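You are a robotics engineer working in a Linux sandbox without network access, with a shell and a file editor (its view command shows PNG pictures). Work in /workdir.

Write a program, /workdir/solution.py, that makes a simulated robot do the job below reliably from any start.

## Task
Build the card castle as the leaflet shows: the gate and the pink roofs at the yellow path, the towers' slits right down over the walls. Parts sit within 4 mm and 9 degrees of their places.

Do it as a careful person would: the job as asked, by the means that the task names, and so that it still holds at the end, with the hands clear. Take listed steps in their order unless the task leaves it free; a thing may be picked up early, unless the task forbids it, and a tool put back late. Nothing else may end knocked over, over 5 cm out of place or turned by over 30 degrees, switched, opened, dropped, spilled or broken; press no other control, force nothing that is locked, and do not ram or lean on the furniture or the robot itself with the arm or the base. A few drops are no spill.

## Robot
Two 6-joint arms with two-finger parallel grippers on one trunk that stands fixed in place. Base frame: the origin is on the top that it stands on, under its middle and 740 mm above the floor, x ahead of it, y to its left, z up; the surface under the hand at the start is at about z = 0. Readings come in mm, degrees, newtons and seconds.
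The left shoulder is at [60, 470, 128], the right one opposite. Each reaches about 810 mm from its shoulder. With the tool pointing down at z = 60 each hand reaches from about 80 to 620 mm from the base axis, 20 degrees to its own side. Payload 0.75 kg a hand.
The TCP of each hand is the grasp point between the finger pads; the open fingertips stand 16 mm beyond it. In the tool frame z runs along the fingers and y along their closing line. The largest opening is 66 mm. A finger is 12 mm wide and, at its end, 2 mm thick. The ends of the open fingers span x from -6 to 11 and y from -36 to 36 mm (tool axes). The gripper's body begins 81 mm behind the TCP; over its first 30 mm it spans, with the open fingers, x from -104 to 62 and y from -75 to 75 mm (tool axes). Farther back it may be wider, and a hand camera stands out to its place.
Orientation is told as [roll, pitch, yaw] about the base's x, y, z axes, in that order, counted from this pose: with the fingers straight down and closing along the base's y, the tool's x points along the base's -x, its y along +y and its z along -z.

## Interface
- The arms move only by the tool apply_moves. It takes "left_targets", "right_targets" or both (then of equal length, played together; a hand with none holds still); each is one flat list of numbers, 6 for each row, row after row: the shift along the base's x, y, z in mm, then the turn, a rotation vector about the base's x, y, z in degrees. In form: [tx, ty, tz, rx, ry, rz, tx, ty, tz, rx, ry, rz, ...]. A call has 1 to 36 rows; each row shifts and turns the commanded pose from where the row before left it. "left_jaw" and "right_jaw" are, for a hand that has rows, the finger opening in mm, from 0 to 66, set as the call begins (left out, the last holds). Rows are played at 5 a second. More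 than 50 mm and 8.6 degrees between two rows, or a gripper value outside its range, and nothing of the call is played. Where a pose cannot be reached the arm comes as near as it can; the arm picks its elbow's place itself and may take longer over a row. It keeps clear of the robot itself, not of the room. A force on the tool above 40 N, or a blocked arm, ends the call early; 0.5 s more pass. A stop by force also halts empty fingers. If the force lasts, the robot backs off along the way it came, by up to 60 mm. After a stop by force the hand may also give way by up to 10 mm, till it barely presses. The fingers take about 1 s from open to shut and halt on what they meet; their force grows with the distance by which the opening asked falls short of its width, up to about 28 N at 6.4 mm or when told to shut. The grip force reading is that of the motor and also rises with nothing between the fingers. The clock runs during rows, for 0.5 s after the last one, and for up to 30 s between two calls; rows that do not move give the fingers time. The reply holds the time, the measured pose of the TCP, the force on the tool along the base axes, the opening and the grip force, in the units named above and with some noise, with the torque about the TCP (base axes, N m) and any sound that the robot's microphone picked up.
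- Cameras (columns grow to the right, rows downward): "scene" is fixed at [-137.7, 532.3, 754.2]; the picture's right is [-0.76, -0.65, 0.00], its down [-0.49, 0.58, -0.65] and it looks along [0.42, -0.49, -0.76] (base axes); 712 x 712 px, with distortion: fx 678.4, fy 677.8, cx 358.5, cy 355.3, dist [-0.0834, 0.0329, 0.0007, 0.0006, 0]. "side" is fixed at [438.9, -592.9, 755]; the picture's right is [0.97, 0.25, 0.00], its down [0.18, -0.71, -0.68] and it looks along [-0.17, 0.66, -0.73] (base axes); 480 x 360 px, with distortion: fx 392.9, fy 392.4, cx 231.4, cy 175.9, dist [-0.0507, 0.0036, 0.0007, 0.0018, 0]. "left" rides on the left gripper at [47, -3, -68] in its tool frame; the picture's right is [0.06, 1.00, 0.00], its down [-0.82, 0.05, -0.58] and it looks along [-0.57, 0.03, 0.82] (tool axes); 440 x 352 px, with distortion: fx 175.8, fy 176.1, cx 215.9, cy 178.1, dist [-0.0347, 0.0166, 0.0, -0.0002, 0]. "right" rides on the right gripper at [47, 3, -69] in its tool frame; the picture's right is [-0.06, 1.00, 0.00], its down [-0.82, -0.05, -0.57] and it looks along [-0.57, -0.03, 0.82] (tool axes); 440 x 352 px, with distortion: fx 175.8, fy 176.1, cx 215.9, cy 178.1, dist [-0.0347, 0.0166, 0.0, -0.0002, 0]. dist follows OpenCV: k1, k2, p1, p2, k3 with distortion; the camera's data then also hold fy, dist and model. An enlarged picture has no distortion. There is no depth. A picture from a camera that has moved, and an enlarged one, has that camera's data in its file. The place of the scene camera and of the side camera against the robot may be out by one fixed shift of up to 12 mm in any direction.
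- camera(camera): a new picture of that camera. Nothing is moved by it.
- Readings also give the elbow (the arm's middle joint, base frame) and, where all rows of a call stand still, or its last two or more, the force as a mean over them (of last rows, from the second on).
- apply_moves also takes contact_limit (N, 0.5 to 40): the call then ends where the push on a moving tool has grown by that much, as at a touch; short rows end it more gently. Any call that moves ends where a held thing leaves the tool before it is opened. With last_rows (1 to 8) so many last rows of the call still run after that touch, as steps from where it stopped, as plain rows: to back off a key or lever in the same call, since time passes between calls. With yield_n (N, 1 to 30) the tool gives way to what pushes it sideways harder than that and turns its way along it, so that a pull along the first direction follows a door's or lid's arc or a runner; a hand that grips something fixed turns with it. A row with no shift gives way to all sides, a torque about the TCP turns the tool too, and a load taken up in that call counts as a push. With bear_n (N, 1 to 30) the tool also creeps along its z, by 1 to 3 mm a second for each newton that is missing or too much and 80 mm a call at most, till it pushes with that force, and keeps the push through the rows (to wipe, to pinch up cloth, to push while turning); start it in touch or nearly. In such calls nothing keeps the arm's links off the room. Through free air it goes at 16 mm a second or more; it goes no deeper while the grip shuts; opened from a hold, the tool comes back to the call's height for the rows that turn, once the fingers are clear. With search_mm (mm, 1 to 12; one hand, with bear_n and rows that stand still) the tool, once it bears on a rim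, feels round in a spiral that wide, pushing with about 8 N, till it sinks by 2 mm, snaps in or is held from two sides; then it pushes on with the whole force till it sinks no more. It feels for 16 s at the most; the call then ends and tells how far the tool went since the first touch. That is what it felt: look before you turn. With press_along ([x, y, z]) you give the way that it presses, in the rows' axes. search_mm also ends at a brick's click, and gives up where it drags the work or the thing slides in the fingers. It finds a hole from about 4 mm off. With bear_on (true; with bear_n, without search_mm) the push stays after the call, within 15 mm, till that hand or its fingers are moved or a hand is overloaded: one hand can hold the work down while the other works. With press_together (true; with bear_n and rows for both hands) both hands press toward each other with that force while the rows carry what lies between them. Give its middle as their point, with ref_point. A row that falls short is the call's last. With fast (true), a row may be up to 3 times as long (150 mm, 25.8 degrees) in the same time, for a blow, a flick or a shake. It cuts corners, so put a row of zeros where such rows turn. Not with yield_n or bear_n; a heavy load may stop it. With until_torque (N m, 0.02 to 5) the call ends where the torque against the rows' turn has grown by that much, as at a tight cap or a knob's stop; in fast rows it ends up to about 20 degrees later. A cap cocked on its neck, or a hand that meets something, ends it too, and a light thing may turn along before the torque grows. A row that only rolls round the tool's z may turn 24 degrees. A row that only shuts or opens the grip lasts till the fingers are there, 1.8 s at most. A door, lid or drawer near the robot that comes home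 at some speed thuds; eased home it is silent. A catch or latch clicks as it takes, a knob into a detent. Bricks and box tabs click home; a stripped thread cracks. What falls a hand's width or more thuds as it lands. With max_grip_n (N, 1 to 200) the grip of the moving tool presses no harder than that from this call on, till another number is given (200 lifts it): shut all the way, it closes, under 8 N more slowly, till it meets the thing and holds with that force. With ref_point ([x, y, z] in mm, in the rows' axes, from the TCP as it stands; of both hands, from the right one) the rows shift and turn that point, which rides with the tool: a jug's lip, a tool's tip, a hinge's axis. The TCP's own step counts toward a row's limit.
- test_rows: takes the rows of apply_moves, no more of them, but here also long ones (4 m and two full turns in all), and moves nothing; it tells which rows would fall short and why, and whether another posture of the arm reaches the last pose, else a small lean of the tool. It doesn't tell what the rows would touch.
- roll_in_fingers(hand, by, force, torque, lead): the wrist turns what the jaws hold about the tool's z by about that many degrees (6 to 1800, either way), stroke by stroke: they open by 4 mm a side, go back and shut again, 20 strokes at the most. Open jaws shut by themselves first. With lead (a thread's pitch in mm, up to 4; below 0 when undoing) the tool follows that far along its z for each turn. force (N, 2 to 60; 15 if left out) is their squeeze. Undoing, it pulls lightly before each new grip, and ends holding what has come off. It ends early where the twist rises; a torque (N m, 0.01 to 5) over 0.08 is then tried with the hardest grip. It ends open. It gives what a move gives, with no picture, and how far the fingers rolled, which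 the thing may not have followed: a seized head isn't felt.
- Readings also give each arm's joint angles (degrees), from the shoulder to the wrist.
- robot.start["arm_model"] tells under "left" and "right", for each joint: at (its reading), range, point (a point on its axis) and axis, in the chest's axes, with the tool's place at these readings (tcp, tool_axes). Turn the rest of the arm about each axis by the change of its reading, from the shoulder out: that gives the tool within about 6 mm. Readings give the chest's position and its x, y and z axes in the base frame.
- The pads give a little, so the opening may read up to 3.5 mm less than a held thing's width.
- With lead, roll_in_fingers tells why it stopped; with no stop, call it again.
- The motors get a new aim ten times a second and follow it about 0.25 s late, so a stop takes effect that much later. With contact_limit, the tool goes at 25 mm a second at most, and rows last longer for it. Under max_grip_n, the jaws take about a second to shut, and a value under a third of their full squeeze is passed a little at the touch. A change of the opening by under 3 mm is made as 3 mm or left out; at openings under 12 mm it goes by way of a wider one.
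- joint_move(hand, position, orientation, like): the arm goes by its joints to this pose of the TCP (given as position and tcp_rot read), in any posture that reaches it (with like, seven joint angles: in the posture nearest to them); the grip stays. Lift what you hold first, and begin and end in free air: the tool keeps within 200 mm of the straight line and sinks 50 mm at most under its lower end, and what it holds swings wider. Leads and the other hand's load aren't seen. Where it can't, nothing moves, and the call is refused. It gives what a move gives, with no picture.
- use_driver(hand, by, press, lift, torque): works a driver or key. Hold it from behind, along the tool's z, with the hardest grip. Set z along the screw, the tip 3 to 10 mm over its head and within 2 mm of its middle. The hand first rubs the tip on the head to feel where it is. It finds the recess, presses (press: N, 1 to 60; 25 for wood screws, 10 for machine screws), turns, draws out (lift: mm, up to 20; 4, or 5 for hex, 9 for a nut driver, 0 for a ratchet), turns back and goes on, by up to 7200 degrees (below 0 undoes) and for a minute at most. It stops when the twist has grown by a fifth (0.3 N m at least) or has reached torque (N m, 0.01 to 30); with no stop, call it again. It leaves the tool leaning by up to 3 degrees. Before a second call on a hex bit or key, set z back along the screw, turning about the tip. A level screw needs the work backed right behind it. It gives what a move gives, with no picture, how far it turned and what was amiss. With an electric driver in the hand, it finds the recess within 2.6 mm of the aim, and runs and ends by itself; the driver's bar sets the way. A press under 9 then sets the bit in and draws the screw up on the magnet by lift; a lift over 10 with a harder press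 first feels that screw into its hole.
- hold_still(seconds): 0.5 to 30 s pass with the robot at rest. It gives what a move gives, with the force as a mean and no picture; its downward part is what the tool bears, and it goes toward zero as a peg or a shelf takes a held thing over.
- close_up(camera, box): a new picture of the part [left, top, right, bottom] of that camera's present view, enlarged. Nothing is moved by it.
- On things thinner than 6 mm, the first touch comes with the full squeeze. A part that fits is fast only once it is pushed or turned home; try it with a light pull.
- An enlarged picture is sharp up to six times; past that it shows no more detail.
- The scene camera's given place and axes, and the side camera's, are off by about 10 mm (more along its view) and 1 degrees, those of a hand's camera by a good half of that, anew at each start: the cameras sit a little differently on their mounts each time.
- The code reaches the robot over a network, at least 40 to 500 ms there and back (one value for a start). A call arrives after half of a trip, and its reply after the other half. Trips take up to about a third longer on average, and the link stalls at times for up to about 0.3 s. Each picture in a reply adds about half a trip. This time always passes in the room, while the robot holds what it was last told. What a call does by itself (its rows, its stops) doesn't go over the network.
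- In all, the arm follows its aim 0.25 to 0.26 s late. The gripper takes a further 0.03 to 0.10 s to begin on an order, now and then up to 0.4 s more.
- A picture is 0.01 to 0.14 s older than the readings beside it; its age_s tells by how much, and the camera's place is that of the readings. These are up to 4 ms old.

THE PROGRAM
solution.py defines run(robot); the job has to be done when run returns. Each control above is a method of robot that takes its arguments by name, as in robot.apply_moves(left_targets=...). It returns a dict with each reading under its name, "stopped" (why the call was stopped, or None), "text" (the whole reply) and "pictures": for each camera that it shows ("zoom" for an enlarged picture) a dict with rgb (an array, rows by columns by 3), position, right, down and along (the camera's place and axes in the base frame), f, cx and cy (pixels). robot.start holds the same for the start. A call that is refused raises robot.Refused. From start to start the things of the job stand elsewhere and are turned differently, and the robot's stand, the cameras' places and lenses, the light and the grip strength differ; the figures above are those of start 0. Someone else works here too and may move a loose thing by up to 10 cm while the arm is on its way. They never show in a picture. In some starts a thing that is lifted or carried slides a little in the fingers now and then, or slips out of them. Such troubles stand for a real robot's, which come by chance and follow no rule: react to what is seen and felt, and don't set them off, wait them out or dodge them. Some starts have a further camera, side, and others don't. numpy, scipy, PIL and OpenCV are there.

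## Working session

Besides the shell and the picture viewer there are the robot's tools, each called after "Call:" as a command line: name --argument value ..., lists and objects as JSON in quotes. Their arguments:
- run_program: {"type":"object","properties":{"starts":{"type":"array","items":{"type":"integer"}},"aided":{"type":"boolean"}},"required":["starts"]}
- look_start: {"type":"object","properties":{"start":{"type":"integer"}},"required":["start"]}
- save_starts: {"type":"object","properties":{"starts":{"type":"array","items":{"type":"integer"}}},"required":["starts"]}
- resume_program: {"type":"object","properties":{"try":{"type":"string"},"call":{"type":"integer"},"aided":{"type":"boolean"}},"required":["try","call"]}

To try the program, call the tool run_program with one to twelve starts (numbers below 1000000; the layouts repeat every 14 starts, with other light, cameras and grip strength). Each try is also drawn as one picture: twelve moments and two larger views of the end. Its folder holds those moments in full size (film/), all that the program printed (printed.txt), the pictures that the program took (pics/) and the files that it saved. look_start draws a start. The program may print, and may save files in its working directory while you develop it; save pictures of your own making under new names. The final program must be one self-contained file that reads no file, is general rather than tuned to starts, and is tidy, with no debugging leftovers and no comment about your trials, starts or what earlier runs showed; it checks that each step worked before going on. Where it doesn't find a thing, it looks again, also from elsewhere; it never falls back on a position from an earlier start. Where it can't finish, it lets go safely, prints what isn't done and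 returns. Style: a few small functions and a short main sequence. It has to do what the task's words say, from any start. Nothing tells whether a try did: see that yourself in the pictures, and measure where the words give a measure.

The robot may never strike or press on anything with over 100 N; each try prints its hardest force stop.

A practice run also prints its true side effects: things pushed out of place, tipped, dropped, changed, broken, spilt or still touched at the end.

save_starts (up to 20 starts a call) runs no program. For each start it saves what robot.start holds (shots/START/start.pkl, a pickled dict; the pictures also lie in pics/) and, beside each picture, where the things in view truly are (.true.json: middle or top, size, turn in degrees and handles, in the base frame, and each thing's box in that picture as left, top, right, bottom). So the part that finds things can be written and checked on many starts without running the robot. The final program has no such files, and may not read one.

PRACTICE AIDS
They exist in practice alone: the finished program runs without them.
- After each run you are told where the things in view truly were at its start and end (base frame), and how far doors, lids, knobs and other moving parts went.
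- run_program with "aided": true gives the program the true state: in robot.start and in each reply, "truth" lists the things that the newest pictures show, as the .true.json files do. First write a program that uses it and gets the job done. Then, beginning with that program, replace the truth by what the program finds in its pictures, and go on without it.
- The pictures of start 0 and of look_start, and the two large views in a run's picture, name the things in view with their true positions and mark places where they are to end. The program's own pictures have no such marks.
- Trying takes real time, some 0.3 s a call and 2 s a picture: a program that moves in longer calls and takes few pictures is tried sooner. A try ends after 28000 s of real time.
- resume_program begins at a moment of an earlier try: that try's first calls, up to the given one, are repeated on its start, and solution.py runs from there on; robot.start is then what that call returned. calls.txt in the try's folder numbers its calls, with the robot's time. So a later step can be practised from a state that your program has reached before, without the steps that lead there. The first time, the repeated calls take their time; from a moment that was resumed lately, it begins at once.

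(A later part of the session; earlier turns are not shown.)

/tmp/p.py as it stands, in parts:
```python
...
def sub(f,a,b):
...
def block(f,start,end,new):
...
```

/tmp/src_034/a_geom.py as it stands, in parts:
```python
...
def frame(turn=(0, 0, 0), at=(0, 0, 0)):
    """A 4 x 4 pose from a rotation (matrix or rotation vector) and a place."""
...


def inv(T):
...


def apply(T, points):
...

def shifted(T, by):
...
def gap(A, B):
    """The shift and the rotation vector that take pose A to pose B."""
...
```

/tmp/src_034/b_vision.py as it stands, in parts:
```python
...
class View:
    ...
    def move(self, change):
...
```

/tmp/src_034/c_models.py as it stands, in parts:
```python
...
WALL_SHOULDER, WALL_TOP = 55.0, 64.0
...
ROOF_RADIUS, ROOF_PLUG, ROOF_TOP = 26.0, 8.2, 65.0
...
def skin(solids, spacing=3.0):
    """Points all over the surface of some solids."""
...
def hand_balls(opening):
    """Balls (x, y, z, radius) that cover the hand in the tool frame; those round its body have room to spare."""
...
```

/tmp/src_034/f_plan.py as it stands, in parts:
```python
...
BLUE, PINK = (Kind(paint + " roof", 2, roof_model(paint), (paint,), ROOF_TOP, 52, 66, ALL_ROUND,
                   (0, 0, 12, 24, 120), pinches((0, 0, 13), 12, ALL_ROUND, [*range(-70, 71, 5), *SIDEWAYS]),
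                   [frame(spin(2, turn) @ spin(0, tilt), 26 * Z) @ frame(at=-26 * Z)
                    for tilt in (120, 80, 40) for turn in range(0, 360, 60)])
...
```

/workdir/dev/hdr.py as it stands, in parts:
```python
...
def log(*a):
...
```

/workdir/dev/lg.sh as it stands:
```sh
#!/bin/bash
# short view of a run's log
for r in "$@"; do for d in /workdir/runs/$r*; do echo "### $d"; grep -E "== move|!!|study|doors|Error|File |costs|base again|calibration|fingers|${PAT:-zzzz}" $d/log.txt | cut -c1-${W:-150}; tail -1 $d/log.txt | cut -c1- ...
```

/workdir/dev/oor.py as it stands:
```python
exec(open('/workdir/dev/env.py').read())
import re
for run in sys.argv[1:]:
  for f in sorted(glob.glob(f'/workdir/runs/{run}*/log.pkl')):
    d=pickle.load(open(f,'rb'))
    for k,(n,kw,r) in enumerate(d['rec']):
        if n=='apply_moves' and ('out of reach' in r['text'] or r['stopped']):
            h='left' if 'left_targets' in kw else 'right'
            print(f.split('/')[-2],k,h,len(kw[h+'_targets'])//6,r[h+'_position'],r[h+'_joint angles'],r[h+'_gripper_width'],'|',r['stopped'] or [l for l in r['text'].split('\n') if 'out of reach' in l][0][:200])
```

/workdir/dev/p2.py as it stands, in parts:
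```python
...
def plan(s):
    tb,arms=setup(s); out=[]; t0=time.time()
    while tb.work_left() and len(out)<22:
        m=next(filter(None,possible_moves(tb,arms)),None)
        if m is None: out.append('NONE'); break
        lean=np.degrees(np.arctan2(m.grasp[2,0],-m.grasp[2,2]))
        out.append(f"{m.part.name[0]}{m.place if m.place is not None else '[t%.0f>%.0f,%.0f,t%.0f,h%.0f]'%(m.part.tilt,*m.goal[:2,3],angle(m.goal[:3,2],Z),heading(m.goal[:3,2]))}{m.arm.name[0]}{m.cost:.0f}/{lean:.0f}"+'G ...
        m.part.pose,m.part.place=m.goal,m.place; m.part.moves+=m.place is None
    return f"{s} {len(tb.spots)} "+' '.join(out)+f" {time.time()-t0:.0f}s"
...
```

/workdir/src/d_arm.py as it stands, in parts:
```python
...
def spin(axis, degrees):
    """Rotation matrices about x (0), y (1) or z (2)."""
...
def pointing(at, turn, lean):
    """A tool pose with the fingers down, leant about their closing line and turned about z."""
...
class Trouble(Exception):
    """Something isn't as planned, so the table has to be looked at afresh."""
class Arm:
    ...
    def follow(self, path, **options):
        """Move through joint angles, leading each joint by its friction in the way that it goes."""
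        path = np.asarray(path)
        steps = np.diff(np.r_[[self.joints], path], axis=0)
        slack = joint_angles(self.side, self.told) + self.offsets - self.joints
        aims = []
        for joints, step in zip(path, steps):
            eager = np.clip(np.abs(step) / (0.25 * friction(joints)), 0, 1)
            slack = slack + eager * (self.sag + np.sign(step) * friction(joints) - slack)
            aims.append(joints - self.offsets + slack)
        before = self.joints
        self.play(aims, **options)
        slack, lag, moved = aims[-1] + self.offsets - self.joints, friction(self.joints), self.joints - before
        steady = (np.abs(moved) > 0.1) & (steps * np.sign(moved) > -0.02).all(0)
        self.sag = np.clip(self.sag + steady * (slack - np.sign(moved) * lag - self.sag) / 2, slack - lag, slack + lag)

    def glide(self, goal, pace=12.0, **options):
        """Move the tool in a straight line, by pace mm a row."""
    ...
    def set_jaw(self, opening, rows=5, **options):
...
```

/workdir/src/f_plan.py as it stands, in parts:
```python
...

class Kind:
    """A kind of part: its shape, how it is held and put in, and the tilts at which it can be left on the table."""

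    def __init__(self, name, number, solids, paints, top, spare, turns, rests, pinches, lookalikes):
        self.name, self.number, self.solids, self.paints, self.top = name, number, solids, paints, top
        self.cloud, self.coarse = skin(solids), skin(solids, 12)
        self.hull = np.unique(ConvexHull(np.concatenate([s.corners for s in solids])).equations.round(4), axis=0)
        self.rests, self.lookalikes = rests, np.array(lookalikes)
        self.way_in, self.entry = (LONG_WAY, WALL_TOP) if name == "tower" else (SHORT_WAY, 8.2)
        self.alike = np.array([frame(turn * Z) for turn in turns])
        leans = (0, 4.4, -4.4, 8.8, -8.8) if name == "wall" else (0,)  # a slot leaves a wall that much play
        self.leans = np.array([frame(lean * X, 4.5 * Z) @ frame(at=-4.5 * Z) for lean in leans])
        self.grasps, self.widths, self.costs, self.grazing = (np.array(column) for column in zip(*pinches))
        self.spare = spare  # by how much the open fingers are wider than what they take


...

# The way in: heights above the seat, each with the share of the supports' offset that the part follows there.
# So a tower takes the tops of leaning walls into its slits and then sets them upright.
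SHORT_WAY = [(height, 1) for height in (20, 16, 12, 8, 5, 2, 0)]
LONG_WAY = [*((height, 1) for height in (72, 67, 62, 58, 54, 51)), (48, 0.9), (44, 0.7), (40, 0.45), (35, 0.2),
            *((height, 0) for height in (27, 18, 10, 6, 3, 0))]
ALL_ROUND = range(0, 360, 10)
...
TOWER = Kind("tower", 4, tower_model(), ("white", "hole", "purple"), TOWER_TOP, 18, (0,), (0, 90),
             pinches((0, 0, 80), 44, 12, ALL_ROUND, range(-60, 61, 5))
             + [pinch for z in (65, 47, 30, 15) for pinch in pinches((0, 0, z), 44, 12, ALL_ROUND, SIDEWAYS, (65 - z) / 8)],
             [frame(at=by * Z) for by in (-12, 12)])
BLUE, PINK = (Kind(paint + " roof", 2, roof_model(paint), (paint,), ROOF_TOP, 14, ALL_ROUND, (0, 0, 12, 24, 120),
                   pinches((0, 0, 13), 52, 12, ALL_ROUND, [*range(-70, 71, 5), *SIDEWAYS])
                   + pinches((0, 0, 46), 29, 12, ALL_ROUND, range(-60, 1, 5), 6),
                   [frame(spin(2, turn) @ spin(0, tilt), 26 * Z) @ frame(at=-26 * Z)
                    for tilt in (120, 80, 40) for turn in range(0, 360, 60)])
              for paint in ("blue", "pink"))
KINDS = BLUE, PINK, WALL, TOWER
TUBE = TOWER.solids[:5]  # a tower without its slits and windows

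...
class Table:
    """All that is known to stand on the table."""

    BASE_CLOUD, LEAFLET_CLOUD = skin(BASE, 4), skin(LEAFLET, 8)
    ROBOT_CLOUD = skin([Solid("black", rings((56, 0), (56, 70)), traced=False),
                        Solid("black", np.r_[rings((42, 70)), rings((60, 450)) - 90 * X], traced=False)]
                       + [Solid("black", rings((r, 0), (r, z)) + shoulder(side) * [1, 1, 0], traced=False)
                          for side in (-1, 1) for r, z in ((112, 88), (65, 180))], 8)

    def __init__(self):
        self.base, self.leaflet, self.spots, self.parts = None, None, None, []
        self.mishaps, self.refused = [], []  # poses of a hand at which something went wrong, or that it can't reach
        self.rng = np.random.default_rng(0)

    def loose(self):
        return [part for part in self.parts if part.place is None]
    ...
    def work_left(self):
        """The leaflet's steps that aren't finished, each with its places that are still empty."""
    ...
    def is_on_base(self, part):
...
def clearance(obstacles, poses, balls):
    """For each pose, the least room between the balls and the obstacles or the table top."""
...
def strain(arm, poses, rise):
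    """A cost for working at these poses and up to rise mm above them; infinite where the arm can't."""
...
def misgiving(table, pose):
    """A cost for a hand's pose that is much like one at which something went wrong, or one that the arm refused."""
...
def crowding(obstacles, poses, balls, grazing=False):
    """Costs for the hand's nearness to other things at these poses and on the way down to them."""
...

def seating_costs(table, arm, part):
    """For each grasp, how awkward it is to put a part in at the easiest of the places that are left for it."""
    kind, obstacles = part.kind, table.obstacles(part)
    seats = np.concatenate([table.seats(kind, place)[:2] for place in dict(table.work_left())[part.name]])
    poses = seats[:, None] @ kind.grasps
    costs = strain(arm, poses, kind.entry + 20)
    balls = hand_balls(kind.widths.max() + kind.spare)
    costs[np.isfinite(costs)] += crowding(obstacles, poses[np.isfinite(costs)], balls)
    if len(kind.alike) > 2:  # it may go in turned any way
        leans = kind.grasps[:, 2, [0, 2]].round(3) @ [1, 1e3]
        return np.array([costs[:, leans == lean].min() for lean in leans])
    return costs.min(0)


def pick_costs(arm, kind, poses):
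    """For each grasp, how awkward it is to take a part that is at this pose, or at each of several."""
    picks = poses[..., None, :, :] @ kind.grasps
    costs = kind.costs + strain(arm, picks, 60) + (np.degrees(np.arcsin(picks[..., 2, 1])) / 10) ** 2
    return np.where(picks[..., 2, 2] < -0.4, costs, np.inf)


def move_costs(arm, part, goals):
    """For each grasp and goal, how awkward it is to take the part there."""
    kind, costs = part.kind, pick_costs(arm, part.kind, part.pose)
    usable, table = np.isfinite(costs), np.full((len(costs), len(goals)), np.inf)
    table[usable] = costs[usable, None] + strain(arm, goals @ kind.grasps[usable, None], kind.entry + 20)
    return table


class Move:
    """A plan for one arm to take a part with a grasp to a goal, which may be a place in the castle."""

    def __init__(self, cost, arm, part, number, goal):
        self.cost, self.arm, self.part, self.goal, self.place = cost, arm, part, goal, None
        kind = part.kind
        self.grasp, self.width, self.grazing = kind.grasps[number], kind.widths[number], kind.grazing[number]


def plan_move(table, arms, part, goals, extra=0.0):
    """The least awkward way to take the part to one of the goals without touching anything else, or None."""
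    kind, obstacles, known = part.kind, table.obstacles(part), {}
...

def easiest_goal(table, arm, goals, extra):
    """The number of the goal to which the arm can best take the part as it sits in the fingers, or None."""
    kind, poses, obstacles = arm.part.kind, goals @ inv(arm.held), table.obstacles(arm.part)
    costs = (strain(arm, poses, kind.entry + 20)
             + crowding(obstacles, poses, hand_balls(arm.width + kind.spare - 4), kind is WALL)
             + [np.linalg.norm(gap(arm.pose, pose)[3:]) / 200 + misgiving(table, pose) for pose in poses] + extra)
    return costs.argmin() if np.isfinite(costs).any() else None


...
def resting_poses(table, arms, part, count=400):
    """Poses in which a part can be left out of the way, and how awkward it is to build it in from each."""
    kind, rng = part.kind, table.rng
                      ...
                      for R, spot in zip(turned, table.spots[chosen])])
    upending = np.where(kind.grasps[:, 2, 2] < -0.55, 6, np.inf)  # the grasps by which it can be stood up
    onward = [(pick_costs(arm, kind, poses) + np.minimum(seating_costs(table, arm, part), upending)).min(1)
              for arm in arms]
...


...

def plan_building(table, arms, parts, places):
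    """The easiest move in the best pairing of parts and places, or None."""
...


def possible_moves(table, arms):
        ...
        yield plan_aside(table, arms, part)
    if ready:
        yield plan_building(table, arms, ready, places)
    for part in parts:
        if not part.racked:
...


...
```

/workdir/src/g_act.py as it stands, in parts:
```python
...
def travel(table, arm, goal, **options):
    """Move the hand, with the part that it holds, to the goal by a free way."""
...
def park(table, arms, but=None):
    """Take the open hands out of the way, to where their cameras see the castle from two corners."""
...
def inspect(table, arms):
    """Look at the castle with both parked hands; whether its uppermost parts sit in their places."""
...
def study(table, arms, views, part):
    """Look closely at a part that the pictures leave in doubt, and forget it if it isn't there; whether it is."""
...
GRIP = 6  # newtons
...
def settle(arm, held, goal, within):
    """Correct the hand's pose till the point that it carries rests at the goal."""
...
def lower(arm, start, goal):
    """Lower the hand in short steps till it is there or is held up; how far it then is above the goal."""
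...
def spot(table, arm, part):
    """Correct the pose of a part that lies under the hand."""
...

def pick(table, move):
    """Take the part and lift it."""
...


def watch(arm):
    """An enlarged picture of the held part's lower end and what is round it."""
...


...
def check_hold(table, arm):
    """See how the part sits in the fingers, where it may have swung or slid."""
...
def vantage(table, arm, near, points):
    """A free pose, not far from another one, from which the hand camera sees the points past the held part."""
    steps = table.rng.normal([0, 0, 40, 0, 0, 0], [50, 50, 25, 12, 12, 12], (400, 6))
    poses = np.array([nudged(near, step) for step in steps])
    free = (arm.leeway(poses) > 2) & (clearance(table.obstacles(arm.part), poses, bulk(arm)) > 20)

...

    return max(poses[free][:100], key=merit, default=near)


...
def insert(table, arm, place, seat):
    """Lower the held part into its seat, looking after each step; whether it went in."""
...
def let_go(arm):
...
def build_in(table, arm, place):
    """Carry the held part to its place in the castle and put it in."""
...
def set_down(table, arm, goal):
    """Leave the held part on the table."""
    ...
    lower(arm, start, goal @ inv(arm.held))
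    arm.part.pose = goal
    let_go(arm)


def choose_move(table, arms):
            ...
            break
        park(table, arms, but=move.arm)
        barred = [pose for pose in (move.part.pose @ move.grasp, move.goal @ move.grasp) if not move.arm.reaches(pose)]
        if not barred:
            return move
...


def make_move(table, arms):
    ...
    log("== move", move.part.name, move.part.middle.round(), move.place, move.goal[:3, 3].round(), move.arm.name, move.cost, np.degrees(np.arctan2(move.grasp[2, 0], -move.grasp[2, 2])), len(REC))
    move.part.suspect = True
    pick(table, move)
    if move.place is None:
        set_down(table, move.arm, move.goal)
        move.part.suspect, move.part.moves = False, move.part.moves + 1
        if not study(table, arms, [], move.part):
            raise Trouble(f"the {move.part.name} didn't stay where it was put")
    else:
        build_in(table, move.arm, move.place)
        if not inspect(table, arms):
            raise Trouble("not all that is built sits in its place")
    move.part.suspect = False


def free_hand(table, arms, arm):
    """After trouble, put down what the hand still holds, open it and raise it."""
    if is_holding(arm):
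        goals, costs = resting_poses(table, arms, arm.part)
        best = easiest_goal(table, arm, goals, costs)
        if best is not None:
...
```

```bash
cd /workdir; cat > /tmp/e.py <<'E'
exec(open('/tmp/p.py').read())
f='src/f_plan.py'
block(f,'class Kind:','# The way in:','''class Pinches:
    """Ways to hold a part: the tool's poses on it, the widths between the fingers, their costs and manners."""

    def __init__(self, rows):
        self.poses, self.widths, self.costs, self.manners = (np.array(column) for column in zip(*rows))


class Kind:
    """A kind of part: its shape, how it is held and put in, and the tilts at which it can be left on the table."""

    def __init__(self, name, number, solids, paints, top, spare, turns, rests, holds, lookalikes):
        self.name, self.number, self.solids, self.paints, self.top = name, number, solids, paints, top
        self.cloud, self.coarse = skin(solids), skin(solids, 12)
        self.hull = np.unique(ConvexHull(np.concatenate([s.corners for s in solids])).equations.round(4), axis=0)
        self.rests, self.holds, self.lookalikes = rests, Pinches(holds), np.array(lookalikes)
        self.spare = spare  # by how much the open fingers are wider than what they take
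        self.way_in, self.entry = (LONG_WAY, WALL_TOP) if name == "tower" else (SHORT_WAY, 8.2)
        self.alike = np.array([frame(turn * Z) for turn in turns])
        leans = (0, 4.4, -4.4, 8.8, -8.8) if name == "wall" else (0,)  # a slot leaves a wall that much play
        self.leans = np.array([frame(lean * X, 4.5 * Z) @ frame(at=-4.5 * Z) for lean in leans])


def pinches(point, width, depth, turns, leans, cost=0.0, manner="plain"):
    """Grasps at a point of a part, with their costs: best is a lean that shows the part to the hand camera."""
    return [(pointing(point, turn, lean) @ frame(at=[-3.5, 0, -depth]), width,
             cost + min(abs(lean + 22) / 22, 2.5) ** 2 + 4 * (lean > 5), manner) for turn in turns for lean in leans]


def merlon_pinches():
    """Grasps across two merlons. In the grazing ones, for a fallen wall, the fingertips end at its far face."""
    grasps = []
    for x, turn in itertools.product((0, -22, 22), (90, 270)):
        for lean in range(-45, 46, 5):
            point = x, 0, WALL_SHOULDER + 1.3 + 1.5 * abs(np.tan(np.radians(lean)))
            grasps += pinches(point, 33, 16, [turn], [lean], 1.5 * (x != 0))
        for lean in [*range(-90, -30, 5), *range(35, 91, 5)]:
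            cos, sin = np.cos(np.radians(lean)), abs(np.sin(np.radians(lean)))
            far = np.sign(lean * (turn - 180))
            point = x, far * (1.5 - 5 * cos), WALL_SHOULDER + 1.5 + sin * (3 / max(cos, 0.3) - 5)
            grasps += pinches(point, 33, 16, [turn], [lean], 4 + 1.5 * (x != 0), "grazing")
    return grasps


''')
sub(f,'''SIDEWAYS])
                   + pinches((0, 0, 46), 29, 12, ALL_ROUND, range(-60, 1, 5), 6),
''','''SIDEWAYS]),
''')
sub(f,'''TUBE = TOWER''','''BY_THE_CONE = Pinches(pinches((0, 0, 46), 29, 12, ALL_ROUND, range(-65, 1, 5), manner="dragging"))  # no hold to lift by
TUBE = TOWER''')
block(f,'def seating_costs','def easiest_goal','''def seating_costs(table, arm, part):
    """For each grasp, how awkward it is to put a part in at the easiest of the places that are left for it."""
    kind, obstacles = part.kind, table.obstacles(part)
    seats = np.concatenate([table.seats(kind, place)[:2] for place in dict(table.work_left())[part.name]])
    poses, balls = seats[:, None] @ kind.holds.poses, hand_balls(kind.holds.widths[0] + kind.spare)
    costs = strain(arm, poses, kind.entry + 20)
    costs[np.isfinite(costs)] += crowding(obstacles, poses[np.isfinite(costs)], balls)
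    if len(kind.alike) > 2:  # it may go in turned any way
        leans = kind.holds.poses[:, 2, [0, 2]].round(3) @ [1, 1e3]
        return np.array([costs[:, leans == lean].min() for lean in leans])
    return costs.min(0)


def pick_costs(arm, holds, poses):
    """For each grasp, how awkward it is to take a part that is at this pose, or at each of several."""
    picks = poses[..., None, :, :] @ holds.poses
    costs = holds.costs + strain(arm, picks, 60) + (np.degrees(np.arcsin(picks[..., 2, 1])) / 10) ** 2
    return np.where(picks[..., 2, 2] < -0.4, costs, np.inf)


def move_costs(arm, part, holds, goals):
    """For each grasp and goal, how awkward it is to take the part there."""
    costs = pick_costs(arm, holds, part.pose)
    usable, table = np.isfinite(costs), np.full((len(costs), len(goals)), np.inf)
    table[usable] = costs[usable, None] + strain(arm, goals @ holds.poses[usable, None], part.kind.entry + 20)
    return table


class Move:
    """A plan for one arm to take a part with a grasp to a goal, which may be a place in the castle."""

    def __init__(self, cost, arm, part, holds, number, goal):
        self.cost, self.arm, self.part, self.goal, self.place = cost, arm, part, goal, None
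        self.grasp, self.width, self.manner = holds.poses[number], holds.widths[number], holds.manners[number]


def plan_move(table, arms, part, goals, extra=0.0, holds=None):
    """The least awkward way to take the part to one of the goals without touching anything else, or None."""
    holds, obstacles, known = holds or part.kind.holds, table.obstacles(part), {}
    balls = hand_balls(holds.widths[0] + part.kind.spare)

    def crowded(pose, number):
        tool = pose @ holds.poses[number]
        key = (tool.round(2) + 0.0).tobytes()
        if key not in known:
            known[key] = crowding(obstacles, tool, balls, holds.manners[number] == "grazing")[0] + misgiving(table, tool)
        return known[key]

    costs = np.concatenate([move_costs(arm, part, holds, goals) + extra for arm in arms])
    best = Move(np.inf, None, part, holds, 0, None)
    for row in np.argsort(costs.min(1)):
        if costs[row].min() >= best.cost - 0.3:
            break
        side, number = divmod(row, len(holds.poses))
        with_pick = costs[row] + crowded(part.pose, number)
        for column in np.argsort(with_pick)[:40]:
            if with_pick[column] >= best.cost - 0.1:
                break
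            cost = with_pick[column] + crowded(goals[column], number)
            if cost < best.cost:
                best = Move(cost, arms[side], part, holds, number, goals[column])
    return best if best.arm else None


''')
sub(f,'np.where(kind.grasps[:, 2, 2] < -0.55','np.where(kind.holds.poses[:, 2, 2] < -0.55')
sub(f,'pick_costs(arm, kind, poses) +','pick_costs(arm, kind.holds, poses) +')
sub(f,'''def plan_building(''','''def plan_drag(table, arms, part):
    """A plan to draw a standing roof along by its cone to where its band is easier to take, or None."""
    if part.kind not in (BLUE, PINK) or part.tilt > 8 or part.moves > 2 or table.is_on_base(part):
        return None
    obstacles, balls = table.obstacles(part), np.insert(part.kind.coarse, 3, 0, axis=1)
    steps = np.array([spin(2, turn) @ X * far for turn in range(-90, 91, 15) for far in (25, 40, 55)])
    ways = np.array([[shifted(part.pose, share * step + 8 * Z) for step in steps] for share in (0.25, 0.5, 0.75, 1)])
    room = clearance(obstacles, ways.reshape(-1, 4, 4), balls).reshape(4, -1)
    onward = np.min([pick_costs(arm, part.kind.holds, ways[-1]).min(1) for arm in arms], axis=0)
    costs = np.where(room.min(0) > 4, onward + np.clip(30 - room[-1], 0, None) / 3, np.inf)
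    return plan_move(table, arms, part, shifted(ways[-1], -5 * Z), costs, BY_THE_CONE)


def plan_building(''')
sub(f,'''    if ready:
        yield plan_building(table, arms, ready, places)
''','''    building = plan_building(table, arms, ready, places) if ready else None
    for part in [building.part] * int(building.cost > 12) if building else parts:
        yield plan_drag(table, arms, part)
    yield building
''')
sub(f,'((112, 88), (65, 180))','((113, 88), (65, 180))')
f='src/d_arm.py'
sub(f,'''            aims.append(joints - self.offsets + slack)
''','''            aims.append(joints - self.offsets + slack)
            aims[-1][0] = self.side * max(self.side * aims[-1][0], -76.5)  # the waist turns no farther inward
''')
f='src/g_act.py'
block(f,'def pick(table, move):','def watch(arm):','''def grip(table, move, force):
    """Come down over the part and shut the fingers on it."""
    arm, part, grasp, grazing = move.arm, move.part, move.grasp, move.manner == "grazing"
    travel(table, arm, shifted(part.pose @ grasp, 55 * Z))
    spot(table, arm, part)
    arm.glide(shifted(part.pose @ grasp, 12 * Z), 8)
    settle(arm, inv(grasp), shifted(part.pose, 12 * Z), 1.5)
    spot(table, arm, part)
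    settle(arm, inv(grasp), shifted(part.pose, 10 * Z), 1.5)
    if lower(arm, shifted(part.pose @ grasp, 10 * Z), shifted(part.pose @ grasp, -2 * grazing * Z)) > 3 + 3 * grazing:
        raise Trouble("the fingers met something")
    arm.set_jaw(0, rows=8, max_grip_n=force)
    log("gripped", arm.opening, arm.grip, gap(arm.pose, part.pose @ grasp))
    arm.part, arm.held, arm.width, part.place = part, inv(arm.pose) @ part.pose, move.width, None


def pick(table, move):
    """Take the part and lift it."""
    grip(table, move, GRIP)
    move.arm.glide(shifted(move.arm.pose, 18 * Z), 3)
    move.arm.glide(shifted(move.arm.pose, 30 * Z), 8)
    check_hold(table, move.arm)


def drag(table, move):
    """Draw the part along without lifting it."""
    grip(table, move, GRIP / 2)
    move.arm.part = None  # it stays on the ground, so there is never anything to put down
    move.arm.glide(move.goal @ move.grasp, 2)
    move.arm.set_jaw(move.width + move.part.kind.spare)
    move.arm.glide(shifted(move.arm.pose, 50 * Z), 5)


''')
sub(f,'''    arm.part.pose = goal
    let_go(arm)
''','''    arm.part.pose = goal
    let_go(arm)
''')
sub(f,'''        park(table, arms, but=move.arm)
        barred''','''        park(table, arms, but=move.arm)
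        move.arm.set_jaw(move.width + move.part.kind.spare)
        barred''')
block(f,'    move.part.suspect = True\n    pick','def free_hand','''    move.part.suspect = True
    if move.place is not None:
        pick(table, move)
        build_in(table, move.arm, move.place)
        if not inspect(table, arms):
            raise Trouble("not all that is built sits in its place")
        move.part.suspect = False
        return
    if move.manner == "dragging":
        drag(table, move)
    else:
        pick(table, move)
        set_down(table, move.arm, move.goal)
    move.part.pose, move.part.suspect, move.part.moves = move.goal, False, move.part.moves + 1
    if not study(table, arms, [], move.part):
        raise Trouble(f"the {move.part.name} didn't stay where it was put")


''')
sub(f,'''    steps = table.rng.normal([0, 0, 40, 0, 0, 0], [50, 50, 25, 12, 12, 12], (400, 6))
''','''    steps = table.rng.normal([0, 0, 40, 0, 0, 0], [50, 50, 25, 12, 12, 12], (600, 6))
    steps[::3, 3:] *= 2.5
''')
sub(f,'poses[free][:100]','poses[free][:200]')
sub('dev/p2.py',"'G'*int(m.grazing)","(m.manner[0].upper() if m.manner!='plain' else '')")
sub('dev/x7.py',"            pick(table, move)","            move.arm.set_jaw(move.width + move.part.kind.spare); pick(table, move)")
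E
python3 /tmp/e.py; grep -n "kind.grasps\|kind.costs\|\.grazing" src/*.py;  OMP_NUM_THREADS=1 timeout 570 python3 dev/p2.py "[11,10,2,7,13,20]" 2>&1 | grep -v costs | cut -c1-300
```

```text
11 1575 g0l7/-25 w1l1/-25 w2l2/-35 w3l7/-45 t5l0/-20 t4r0/-20 t7r2/-30 t6l2/-25 b11r1/-35 b[t1>37,-317,t1,h33]r12/-40D b10r4/-45 p8r0/-20 p9r1/-45 2s
10 2109 t[t78>324,336,t0,h0]l1/-35L g0l1/-40 w3l1/-30 w2l2/-5 w1l3/-45 t7l0/-20 t6r0/-20 t4l1/-35 t5l2/-40 b10r0/-20 b11r2/-45 p9r1/-30 p[t17>280,-431,t12,h130]r9/-65 p8r2/-40 27s
2 2153 t[t75>330,462,t0,h0]l11/-75L g0l3/-45 w2l1/-20 w3l2/-35 w1l6/-45 t7l0/-20 t6r0/-15 t4l1/-40 t[t89>330,-426,t0,h0]r9/-75L t5r1/-35 b10r0/-25 b11r6/-40 p9r1/-35 p8r2/-45 31s
7 857 g0r0/-20 w2r1/-40 w3r3/-25 w1r4/-30 t4r0/-25 t6l1/-40 t5r2/-45 t[t90>245,491,t90,h-81]l29/-135L t[t90>276,438,t0,h0]l5/-60L t7l1/-40 b10l0/-30 b11l2/-40 p9l0/-20 p8l0/-30 15s
13 3333 g0l2/-40 w3l1/-35 w2l2/-10 w1l4/-45 t6r0/-20 t7l0/-20 t5r0/-35 t[t90>348,192,t0,h0]l9/-75L t4l1/-35 b10r0/-20 b11r4/-45 p9r0/-35 p8r2/-45 11s
20 2367 g0l1/-40 w2l1/-5 w3l1/-30 w1l4/-40 t7l0/-20 t6r0/-20 t4l1/-35 t5r2/-35 b10r0/-20 b11r6/-40 p9r1/-40 p8r4/-45 1s
```

```bash
cd /workdir; cat > /tmp/e.py <<'E'
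exec(open('/tmp/p.py').read())
f='src/f_plan.py'
block(f,'''    obstacles, balls = table.obstacles(part), np.insert(part.kind.coarse, 3, 0, axis=1)
    steps''','def plan_building','''    steps = np.array([spin(2, turn) @ X * far for turn in range(-90, 91, 15) for far in (25, 40, 55)])
    ways = apply(part.pose, 14 * Z) + np.multiply.outer([0.25, 0.5, 0.75, 1], steps)
    room = table.obstacles(part).query(ways)[0] - ROOF_RADIUS
    goals = np.array([shifted(part.pose, step + 3 * Z) for step in steps])
    onward = np.min([pick_costs(arm, part.kind.holds, goals).min(1) for arm in arms], axis=0)
    costs = np.where(room.min(0) > 4, onward + np.clip(30 - room[-1], 0, None) / 4, np.inf)
    return plan_move(table, arms, part, goals, costs, BY_THE_CONE)


''')
E
python3 /tmp/e.py; OMP_NUM_THREADS=1 timeout 570 python3 dev/p2.py "[11]" 2>&1 | grep -v costs | cut -c1-300; dev/mk.sh dev/x6.py
```

```text
11 1575 g0l7/-25 w1l1/-25 w2l2/-35 w3l7/-45 t5l0/-20 t4r0/-20 t7r2/-30 t6l2/-25 b11r1/-35 b[t1>37,-317,t1,h33]r10/-40D b10r4/-45 p8r0/-20 p9r1/-45 2s
1958 solution.py
```

Call:
run_program --starts '[11,25,39,24,21,16]' --aided true

```text
start 11: the program ran to its end; ended at 1237 s after 992 calls; force stops 0; side effects: none; picture: runs/040_start11/film.png
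truly, at the start (base frame, mm): castle base middle [173.0, -42.0, 10.0], turned 85.0 degrees; gate wall middle [38.0, 201.0, 38.0], turned -90.0 degrees; slit tower middle [190.0, 285.0, 54.0], turned 29.0 degrees; pink tower roof middle [7.0, -256.0, 39.0], turned -172.0 degrees; castle wall middle [83.0, 202.0, 38.0], turned -90.0 degrees; slit tower middle [204.0, 160.0, 54.0], turned 110.0 degrees; pink tower roof middle [104.0, -298.0, 39.0], turned 89.0 degrees; castle wall middle [128.0, 202.0, 38.0], turned -90.0 degrees; slit tower middle [212.0, -204.0, 54.0], turned -147.0 degrees; blue tower roof middle [2.0, -330.0, 39.0], turned 5.0 degrees; castle wall middle [-7.0, 201.0, 38.0], turned -90.0 degrees; slit tower middle [168.0, -290.0, 54.0], turned -5.0 degrees; blue tower roof middle [105.0, -212.0, 39.0], turned 89.0 degrees; coin chute middle [330.0, -695.0, 46.0], turned -180.0 degrees; tower board middle [104.0, -255.0, 3.0], turned -91.0 degrees; wall board middle [108.0, 202.0, 10.0], turned -90.0 degrees
truly, at the end (base frame, mm): castle base middle [173.0, -42.0, 10.0], turned 85.0 degrees; gate wall middle [237.0, -47.0, 44.0], turned -95.0 degrees; slit tower middle [113.0, 28.0, 60.0], turned -95.0 degrees; pink tower roof middle [243.0, 17.0, 130.0], turned 146.0 degrees; castle wall middle [108.0, -36.0, 44.0], turned -95.0 degrees; slit tower middle [243.0, 17.0, 60.0], turned 175.0 degrees; pink tower roof middle [231.0, -112.0, 130.0], turned 86.0 degrees; castle wall middle [178.0, 23.0, 44.0], turned -5.0 degrees; slit tower middle [232.0, -112.0, 60.0], turned 86.0 degrees; blue tower roof middle [113.0, 28.0, 130.0], turned -46.0 degrees; castle wall middle [168.0, -107.0, 44.0], turned -5.0 degrees; slit tower middle [102.0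, -101.0, 60.0], turned -4.0 degrees; blue tower roof middle [102.0, -101.0, 130.0], turned 38.0 degrees; castle leaflet middle [422.0, -80.0, 133.0], turned -86.0 degrees; tower board middle [104.0, -255.0, 3.0], turned -91.0 degrees; wall board middle [108.0, 202.0, 10.0], turned -90.0 degrees
Looking again: the tower sits badly in the fingers.
The castle is built.

start 25: the program ran to its end; ended at 1468 s after 866 calls; force stops 0; side effects: none; picture: runs/040_start25/film.png
truly, at the start (base frame, mm): castle base middle [173.0, -42.0, 10.0], turned 85.0 degrees; gate wall middle [38.0, 201.0, 38.0], turned -90.0 degrees; slit tower middle [190.0, 285.0, 54.0], turned 29.0 degrees; pink tower roof middle [7.0, -256.0, 39.0], turned -172.0 degrees; castle wall middle [83.0, 201.0, 38.0], turned -90.0 degrees; slit tower middle [204.0, 159.0, 54.0], turned 110.0 degrees; pink tower roof middle [104.0, -298.0, 39.0], turned 89.0 degrees; castle wall middle [128.0, 202.0, 38.0], turned -90.0 degrees; slit tower middle [212.0, -204.0, 54.0], turned -147.0 degrees; blue tower roof middle [2.0, -330.0, 39.0], turned 5.0 degrees; castle wall middle [-7.0, 201.0, 38.0], turned -90.0 degrees; slit tower middle [168.0, -290.0, 54.0], turned -5.0 degrees; blue tower roof middle [105.0, -212.0, 39.0], turned 89.0 degrees; coin chute middle [330.0, -695.0, 46.0], turned 180.0 degrees; tower board middle [104.0, -255.0, 3.0], turned -91.0 degrees; castle leaflet middle [422.0, -80.0, 133.0], turned -86.0 degrees
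truly, at the end (base frame, mm): castle base middle [173.0, -43.0, 10.0], turned 85.0 degrees; gate wall middle [237.0, -49.0, 44.0], turned -95.0 degrees; slit tower middle [114.0, 27.0, 60.0], turned -96.0 degrees; pink tower roof middle [244.0, 16.0, 130.0], turned 161.0 degrees; castle wall middle [108.0, -38.0, 44.0], turned -95.0 degrees; slit tower middle [243.0, 16.0, 60.0], turned 174.0 degrees; pink tower roof middle [232.0, -113.0, 130.0], turned 35.0 degrees; castle wall middle [178.0, 22.0, 44.0], turned -5.0 degrees; slit tower middle [232.0, -113.0, 60.0], turned 86.0 degrees; blue tower roof middle [114.0, 27.0, 130.0], turned -58.0 degrees; castle wall middle [167.0, -108.0, 44.0], turned -5.0 degrees; slit tower middle [102.0, -102.0, 60.0], turned -5.0 degrees; blue tower roof middle [103.0, -102.0, 130.0], turned 69.0 degrees; castle leaflet middle [422.0, -80.0, 133.0], turned -86.0 degrees; tower board middle [104.0, -255.0, 3.0], turned -91.0 degrees; wall board middle [108.0, 202.0, 10.0], turned -90.0 degrees
Looking again: stopped in row 17 (right hand): the held thing left the tool; the commanded pose is now the measured one.
The castle is built.

start 39: the program ran to its end; ended at 1008 s after 739 calls; force stops 0; side effects: none; picture: runs/040_start39/film.png
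truly, at the start (base frame, mm): castle base middle [173.0, -42.0, 10.0], turned 85.0 degrees; gate wall middle [38.0, 201.0, 38.0], turned -90.0 degrees; slit tower middle [190.0, 285.0, 54.0], turned 29.0 degrees; pink tower roof middle [7.0, -256.0, 39.0], turned -172.0 degrees; castle wall middle [83.0, 201.0, 38.0], turned -90.0 degrees; slit tower middle [204.0, 159.0, 54.0], turned 110.0 degrees; pink tower roof middle [104.0, -298.0, 39.0], turned 89.0 degrees; castle wall middle [128.0, 202.0, 38.0], turned -90.0 degrees; slit tower middle [212.0, -204.0, 54.0], turned -147.0 degrees; blue tower roof middle [2.0, -330.0, 39.0], turned 5.0 degrees; castle wall middle [-7.0, 201.0, 38.0], turned -90.0 degrees; slit tower middle [168.0, -290.0, 54.0], turned -5.0 degrees; blue tower roof middle [105.0, -212.0, 39.0], turned 89.0 degrees; coin chute middle [330.0, -695.0, 46.0], turned 180.0 degrees; castle leaflet middle [422.0, -80.0, 133.0], turned -86.0 degrees; tower board middle [104.0, -255.0, 3.0], turned -91.0 degrees
truly, at the end (base frame, mm): castle base middle [173.0, -43.0, 10.0], turned 85.0 degrees; gate wall middle [237.0, -48.0, 44.0], turned -95.0 degrees; slit tower middle [114.0, 28.0, 60.0], turned -95.0 degrees; pink tower roof middle [243.0, 16.0, 130.0], turned 167.0 degrees; castle wall middle [108.0, -37.0, 44.0], turned -95.0 degrees; slit tower middle [243.0, 16.0, 60.0], turned 175.0 degrees; pink tower roof middle [232.0, -113.0, 130.0], turned 81.0 degrees; castle wall middle [177.0, 22.0, 44.0], turned -5.0 degrees; slit tower middle [232.0, -113.0, 60.0], turned 86.0 degrees; blue tower roof middle [114.0, 27.0, 130.0], turned -46.0 degrees; castle wall middle [167.0, -107.0, 44.0], turned -5.0 degrees; slit tower middle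 [103.0, -102.0, 60.0], turned -4.0 degrees; blue tower roof middle [103.0, -102.0, 130.0], turned 64.0 degrees; castle leaflet middle [422.0, -80.0, 133.0], turned -86.0 degrees; tower board middle [104.0, -256.0, 3.0], turned -91.0 degrees; wall board middle [108.0, 202.0, 10.0], turned -90.0 degrees
The castle is built.

start 24: the program ran to its end; ended at 1206 s after 756 calls; force stops 0; side effects: none; picture: runs/040_start24/film.png
truly, at the start (base frame, mm): castle base middle [184.0, -7.0, 10.0], turned -92.0 degrees; gate wall middle [87.0, 215.0, 38.0], turned -94.0 degrees; slit tower middle [236.0, 273.0, 54.0], turned 144.0 degrees; pink tower roof middle [0.0, -174.0, 36.0], turned -9.0 degrees; castle wall middle [132.0, 211.0, 38.0], turned -94.0 degrees; slit tower middle [217.0, 152.0, 54.0], turned -13.0 degrees; pink tower roof middle [145.0, -345.0, 39.0], turned -26.0 degrees; castle wall middle [177.0, 208.0, 38.0], turned -94.0 degrees; slit tower middle [224.0, -122.0, 31.0], turned 7.0 degrees; blue tower roof middle [14.0, -282.0, 39.0], turned 0.0 degrees; castle wall middle [42.0, 218.0, 38.0], turned -94.0 degrees; slit tower middle [225.0, -305.0, 54.0], turned -118.0 degrees; blue tower roof middle [148.0, -222.0, 39.0], turned 85.0 degrees; tower board middle [144.0, -264.0, 3.0], turned -95.0 degrees; coin chute middle [330.0, -695.0, 46.0], turned 180.0 degrees; wall board middle [157.0, 210.0, 10.0], turned -94.0 degrees
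truly, at the end (base frame, mm): castle base middle [184.0, -7.0, 10.0], turned -92.0 degrees; gate wall middle [119.0, -4.0, 44.0], turned -91.0 degrees; slit tower middle [121.0, 60.0, 60.0], turned -92.0 degrees; pink tower roof middle [121.0, 60.0, 130.0], turned -16.0 degrees; castle wall middle [186.0, 58.0, 44.0], turned -1.0 degrees; slit tower middle [117.0, -70.0, 60.0], turned -2.0 degrees; pink tower roof middle [118.0, -70.0, 130.0], turned -58.0 degrees; castle wall middle [249.0, -8.0, 44.0], turned -92.0 degrees; slit tower middle [250.0, 56.0, 60.0], turned 178.0 degrees; blue tower roof middle [251.0, 56.0, 130.0], turned -67.0 degrees; castle wall middle [181.0, -72.0, 44.0], turned -2.0 degrees; slit tower middle [247.0, -73.0, 60.0], turned 89.0 degrees; blue tower roof middle [247.0, -73.0, 130.0], turned 87.0 degrees; castle leaflet middle [461.0, -93.0, 133.0], turned -96.0 degrees; tower board middle [144.0, -264.0, 3.0], turned -95.0 degrees; wall board middle [157.0, 210.0, 10.0], turned -94.0 degrees
The castle is built.

start 21: the program ran to its end; ended at 1373 s after 781 calls; force stops 0; side effects: none; picture: runs/040_start21/film.png
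truly, at the start (base frame, mm): castle base middle [192.0, 28.0, 10.0], turned 79.0 degrees; gate wall middle [245.0, -200.0, 38.0], turned 90.0 degrees; slit tower middle [101.0, -330.0, 48.0], turned 141.0 degrees; pink tower roof middle [299.0, 231.0, 39.0], turned -49.0 degrees; castle wall middle [200.0, -200.0, 38.0], turned 90.0 degrees; slit tower middle [37.0, -135.0, 54.0], turned -165.0 degrees; pink tower roof middle [178.0, 326.0, 39.0], turned 26.0 degrees; castle wall middle [155.0, -200.0, 38.0], turned 90.0 degrees; slit tower middle [43.0, 233.0, 54.0], turned -164.0 degrees; blue tower roof middle [284.0, 319.0, 39.0], turned 40.0 degrees; castle wall middle [290.0, -200.0, 38.0], turned 90.0 degrees; slit tower middle [-42.0, 274.0, 22.0], turned -97.0 degrees; blue tower roof middle [171.0, 227.0, 39.0], turned -92.0 degrees; tower board middle [173.0, 270.0, 3.0], turned 88.0 degrees; wall board middle [175.0, -200.0, 10.0], turned 90.0 degrees
truly, at the end (base frame, mm): castle base middle [192.0, 28.0, 10.0], turned 79.0 degrees; gate wall middle [256.0, 16.0, 44.0], turned 79.0 degrees; slit tower middle [243.0, -48.0, 60.0], turned 79.0 degrees; pink tower roof middle [244.0, -47.0, 130.0], turned -78.0 degrees; castle wall middle [128.0, 40.0, 44.0], turned 79.0 degrees; slit tower middle [268.0, 80.0, 60.0], turned 168.0 degrees; pink tower roof middle [268.0, 79.0, 130.0], turned 27.0 degrees; castle wall middle [180.0, -36.0, 44.0], turned -11.0 degrees; slit tower middle [141.0, 104.0, 60.0], turned -101.0 degrees; blue tower roof middle [117.0, -22.0, 130.0], turned -9.0 degrees; castle wall middle [204.0, 92.0, 44.0], turned -11.0 degrees; slit tower middle [116.0, -23.0, 60.0], turned -10.0 degrees; blue tower roof middle [141.0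, 105.0, 130.0], turned -107.0 degrees; tower board middle [173.0, 270.0, 3.0], turned 88.0 degrees; wall board middle [174.0, -200.0, 10.0], turned 90.0 degrees
The castle is built.

start 16: the program ran to its end; ended at 1253 s after 827 calls; force stops 0; side effects: none; picture: runs/040_start16/film.png
truly, at the start (base frame, mm): castle base middle [160.0, -30.0, 10.0], turned -90.0 degrees; gate wall middle [40.0, 216.0, 38.0], turned -95.0 degrees; slit tower middle [211.0, 283.0, 54.0], turned -130.0 degrees; pink tower roof middle [7.0, -214.0, 39.0], turned 101.0 degrees; castle wall middle [85.0, 212.0, 38.0], turned -95.0 degrees; slit tower middle [138.0, 78.0, 33.0], turned -8.0 degrees; pink tower roof middle [135.0, -324.0, 39.0], turned 130.0 degrees; castle wall middle [130.0, 208.0, 38.0], turned -95.0 degrees; slit tower middle [211.0, -174.0, 54.0], turned -111.0 degrees; blue tower roof middle [25.0, -323.0, 39.0], turned 20.0 degrees; castle wall middle [-5.0, 220.0, 38.0], turned -95.0 degrees; slit tower middle [318.0, -292.0, 22.0], turned -86.0 degrees; blue tower roof middle [129.0, -187.0, 39.0], turned -76.0 degrees; coin chute middle [330.0, -695.0, 46.0], turned -180.0 degrees; wall board middle [110.0, 210.0, 10.0], turned -95.0 degrees; tower board middle [110.0, -258.0, 3.0], turned -89.0 degrees
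truly, at the end (base frame, mm): castle base middle [160.0, -30.0, 10.0], turned -90.0 degrees; gate wall middle [95.0, -30.0, 44.0], turned -90.0 degrees; slit tower middle [95.0, 35.0, 60.0], turned -90.0 degrees; pink tower roof middle [96.0, 34.0, 130.0], turned 97.0 degrees; castle wall middle [159.0, 35.0, 44.0], turned 1.0 degrees; slit tower middle [225.0, 35.0, 60.0], turned 180.0 degrees; pink tower roof middle [96.0, -95.0, 130.0], turned 87.0 degrees; castle wall middle [225.0, -30.0, 44.0], turned -90.0 degrees; slit tower middle [225.0, -95.0, 60.0], turned 89.0 degrees; blue tower roof middle [226.0, 34.0, 130.0], turned -67.0 degrees; castle wall middle [160.0, -95.0, 44.0], turned 0.0 degrees; slit tower middle [95.0, -95.0, 60.0], turned 1.0 degrees; blue tower roof middle [225.0, -95.0, 130.0], turned -40.0 degrees; castle leaflet middle [438.0, -56.0, 133.0], turned -83.0 degrees; tower board middle [110.0, -258.0, 3.0], turned -89.0 degrees; wall board middle [110.0, 210.0, 10.0], turned -95.0 degrees
Looking again: out of reach.
The castle is built.
```

```bash
cd /workdir; cp -r src /tmp/src_040; python3 dev/oor.py 040 | cut -c1-300; grep -B22 -A3 TROUBLE runs/040_start11/log.txt | grep -v " base \[" | cut -c1-130; W=170 dev/lg.sh 040_start25 | grep -v costs | sed -n 5,40p
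```

```text
040_start11 628 left 5 [152.8, 229.4, 299.7] [67.7, -14.8, 0.0, 92.2, 1.7, 107.2, 175.0] 65.7 | left hand out of reach, approached as far as the arm can: row 4 (row 4: joint 6 at its end (1 is at the shoulder); short by 7.0 mm and 2.0 degrees)
040_start16 686 right 6 [134.2, -337.4, 75.8] [36.6, -11.1, 0.0, 141.0, 18.5, 79.8, -144.2] 65.9 | right hand out of reach, approached as far as the arm can: row 2 (row 2: the arm would meet the robot's body; short by 5.0 mm and 0.0 degrees)
040_start25 625 right 21 [37.3, -317.4, 58.6] [66.2, -2.2, 0.0, 141.8, 24.9, 79.5, -157.0] 8.4 | stopped in row 17 (right hand): the held thing left the tool; the commanded pose is now the measured one
  535   insert 40 [ 6.82 -2.21  0.36 -0.   -0.11  1.29] 6
  538 refit tower [ 0.53 -0.14  0.33 -0.02 -0.18 -0.44] 0.55 [85] #397
  538   insert 35 [ 4.29 -2.11 -4.6  -0.52  0.07  0.82] 5
  540 refit tower [ 0.76 -0.27  3.84  0.14  0.17 -2.33] 0.56 [88] #399
  540   insert 35 [ 2.08 -1.06 -4.59 -0.29  0.04  2.03] 4
  545 refit tower [ 0.32 -0.33  0.37 -0.36 -0.5  -0.42] 0.55 [87] #401
  545   insert 35 [ 3.99 -3.2  -4.59 -0.15  0.75  0.3 ] 4
  549 refit tower [ 0.69  0.02  0.21  0.1  -0.21 -0.26] 0.61 [91] #403
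  549   insert 35 [ 1.74 -1.01 -4.3  -0.4   0.26  0.42] 6
  551 refit tower [ 0.51 -0.13  4.64 -0.38 -1.3  -0.12] 0.6 [102] #405
  551   insert 35 [ 0.41 -2.76 -9.18  0.1   1.69  0.25] 5
  554 refit tower [ 0.48 -0.48 -0.11 -0.48 -0.55  0.24] 0.6 [96] #407
  554   insert 35 [ 5.29 -1.13 -5.73 -0.19  0.34  0.01] 5
  558 refit tower [ 6.82 -3.28 -0.63 -3.31 -6.76  1.06] 0.9 [146] #408
  558 slits 71.83 49.06 0 1 0
  558 refit tower [ 0.09 -0.04 -0.01 -0.04 -0.08  0.01] 0.9 [146] #409
  558 !! TROUBLE the tower sits badly in the fingers 593
  577 refit tower [-0.12  0.08  0.04  0.07  0.07  0.05] 0.88 [144] #410
  577 slits 79.88 57.1 0 1 0
  577 refit tower [-0.01  0.01  0.    0.01  0.01  0.  ] 0.88 [144] #411
  159 study blue roof [ 102. -211.   41.] [ 0.07  0.98  0.93  1.34 -0.26 -0.24] 0.81 #0 #1 #2
  163 study tower [ 164. -290.   56.] [  0.13   0.     1.71   0.47  -0.14 -89.48] 0.91 #3 #4 #5
  177 study tower [ 210. -204.   56.] [ 0.2  -0.51  1.87 -0.22 -0.27  0.28] 0.85 #6 #7 #8
  186 study tower [205. 160.  54.] [ 0.09  0.26  0.52  0.18 -0.    1.51] 0.92 #9 #10 #11
  191 study tower [192. 285.  54.] [-0.52 -0.24  1.02  0.01 -0.05 -0.02] 0.96 #12 #13 #14
  191 doors [(0.07180643081665039), (0.7356631755828857), (0.029622316360473633), (0.07255816459655762)]
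  207 == move gate [ 40. 202.  40.] 0 [237. -48.  12.] left 5.67 -25.0 127
  240 == move wall [130. 203.  38.] 1 [178.  22.  13.] left 1.18 -20.0 173
  265 == move wall [ 85. 203.  39.] 2 [107. -39.  13.] left 2.59 -35.0 212
  287 == move wall [ -6. 202.  41.] 3 [ 165. -110.   12.] left 4.17 -45.0 253
  312 == move tower [205. 160.  54.] 5 [243.  13.  13.] left 0.01 -20.0 292
  367 == move tower [ 210. -204.   56.] 4 [ 231. -114.   14.] right 0.05 -20.0 363
  412 == move tower [ 164. -290.   56.] 7 [ 100. -105.   12.] right 0.7 -35.0 423
  511 == move tower [192. 285.  54.] 6 [114.  28.  14.] left 1.71 -25.0 509
  569 == move blue roof [ 102. -211.   41.] 11 [ 101. -105.   99.] right 0.71 -35.0 572
  596 == move blue roof [  -2. -328.   40.] None [  37. -318.   10.] right 10.63 -45.0 612
  602 !! TROUBLE stopped in row 17 (right hand): the held thing left the tool; the commanded pose is now the measured one 626
  632 base again [ 1.21  4.35 -0.   -0.02 -0.09  0.43] 0.84
  637 study blue roof [  -2. -328.   40.] [-0.58 -0.87  0.41  0.38  0.91  1.52] 0.87 #471 #472 #473
  639 == move blue roof [  -2. -328.   40.] None [  36. -318.   10.] right 14.88 -45.0 687
  649 study blue roof [  36. -318.   40.] [-0.57  0.27 -2.49  0.28 -0.26  1.26] 0.83 #476 #477 #478
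  683 == move pink roof [ 100. -297.   41.] None [ 168. -282.    6.] right 0.19 -25.0 708
  705 study pink roof [ 169. -283.   42.] [ 0.83 -1.25  3.06  0.22  0.49 -2.22] 0.76 #483 #484 #485
  706 == move blue roof [  36. -318.   40.] 10 [115.  28.  99.] right 6.58 -45.0 740
  735 == move pink roof [ 169. -283.   42.] 8 [ 230. -118.   99.] right 0.01 -20.0 784
  761 == move pink roof [   5. -253.   40.] 9 [244.  13. 101.] right 1.47 -45.0 825
  791    built gate 0 [ 0.03  0.16  0.07  0.12 -0.01  0.17] ([237.0, -49.0, 44.0], -95.0, 0)
```

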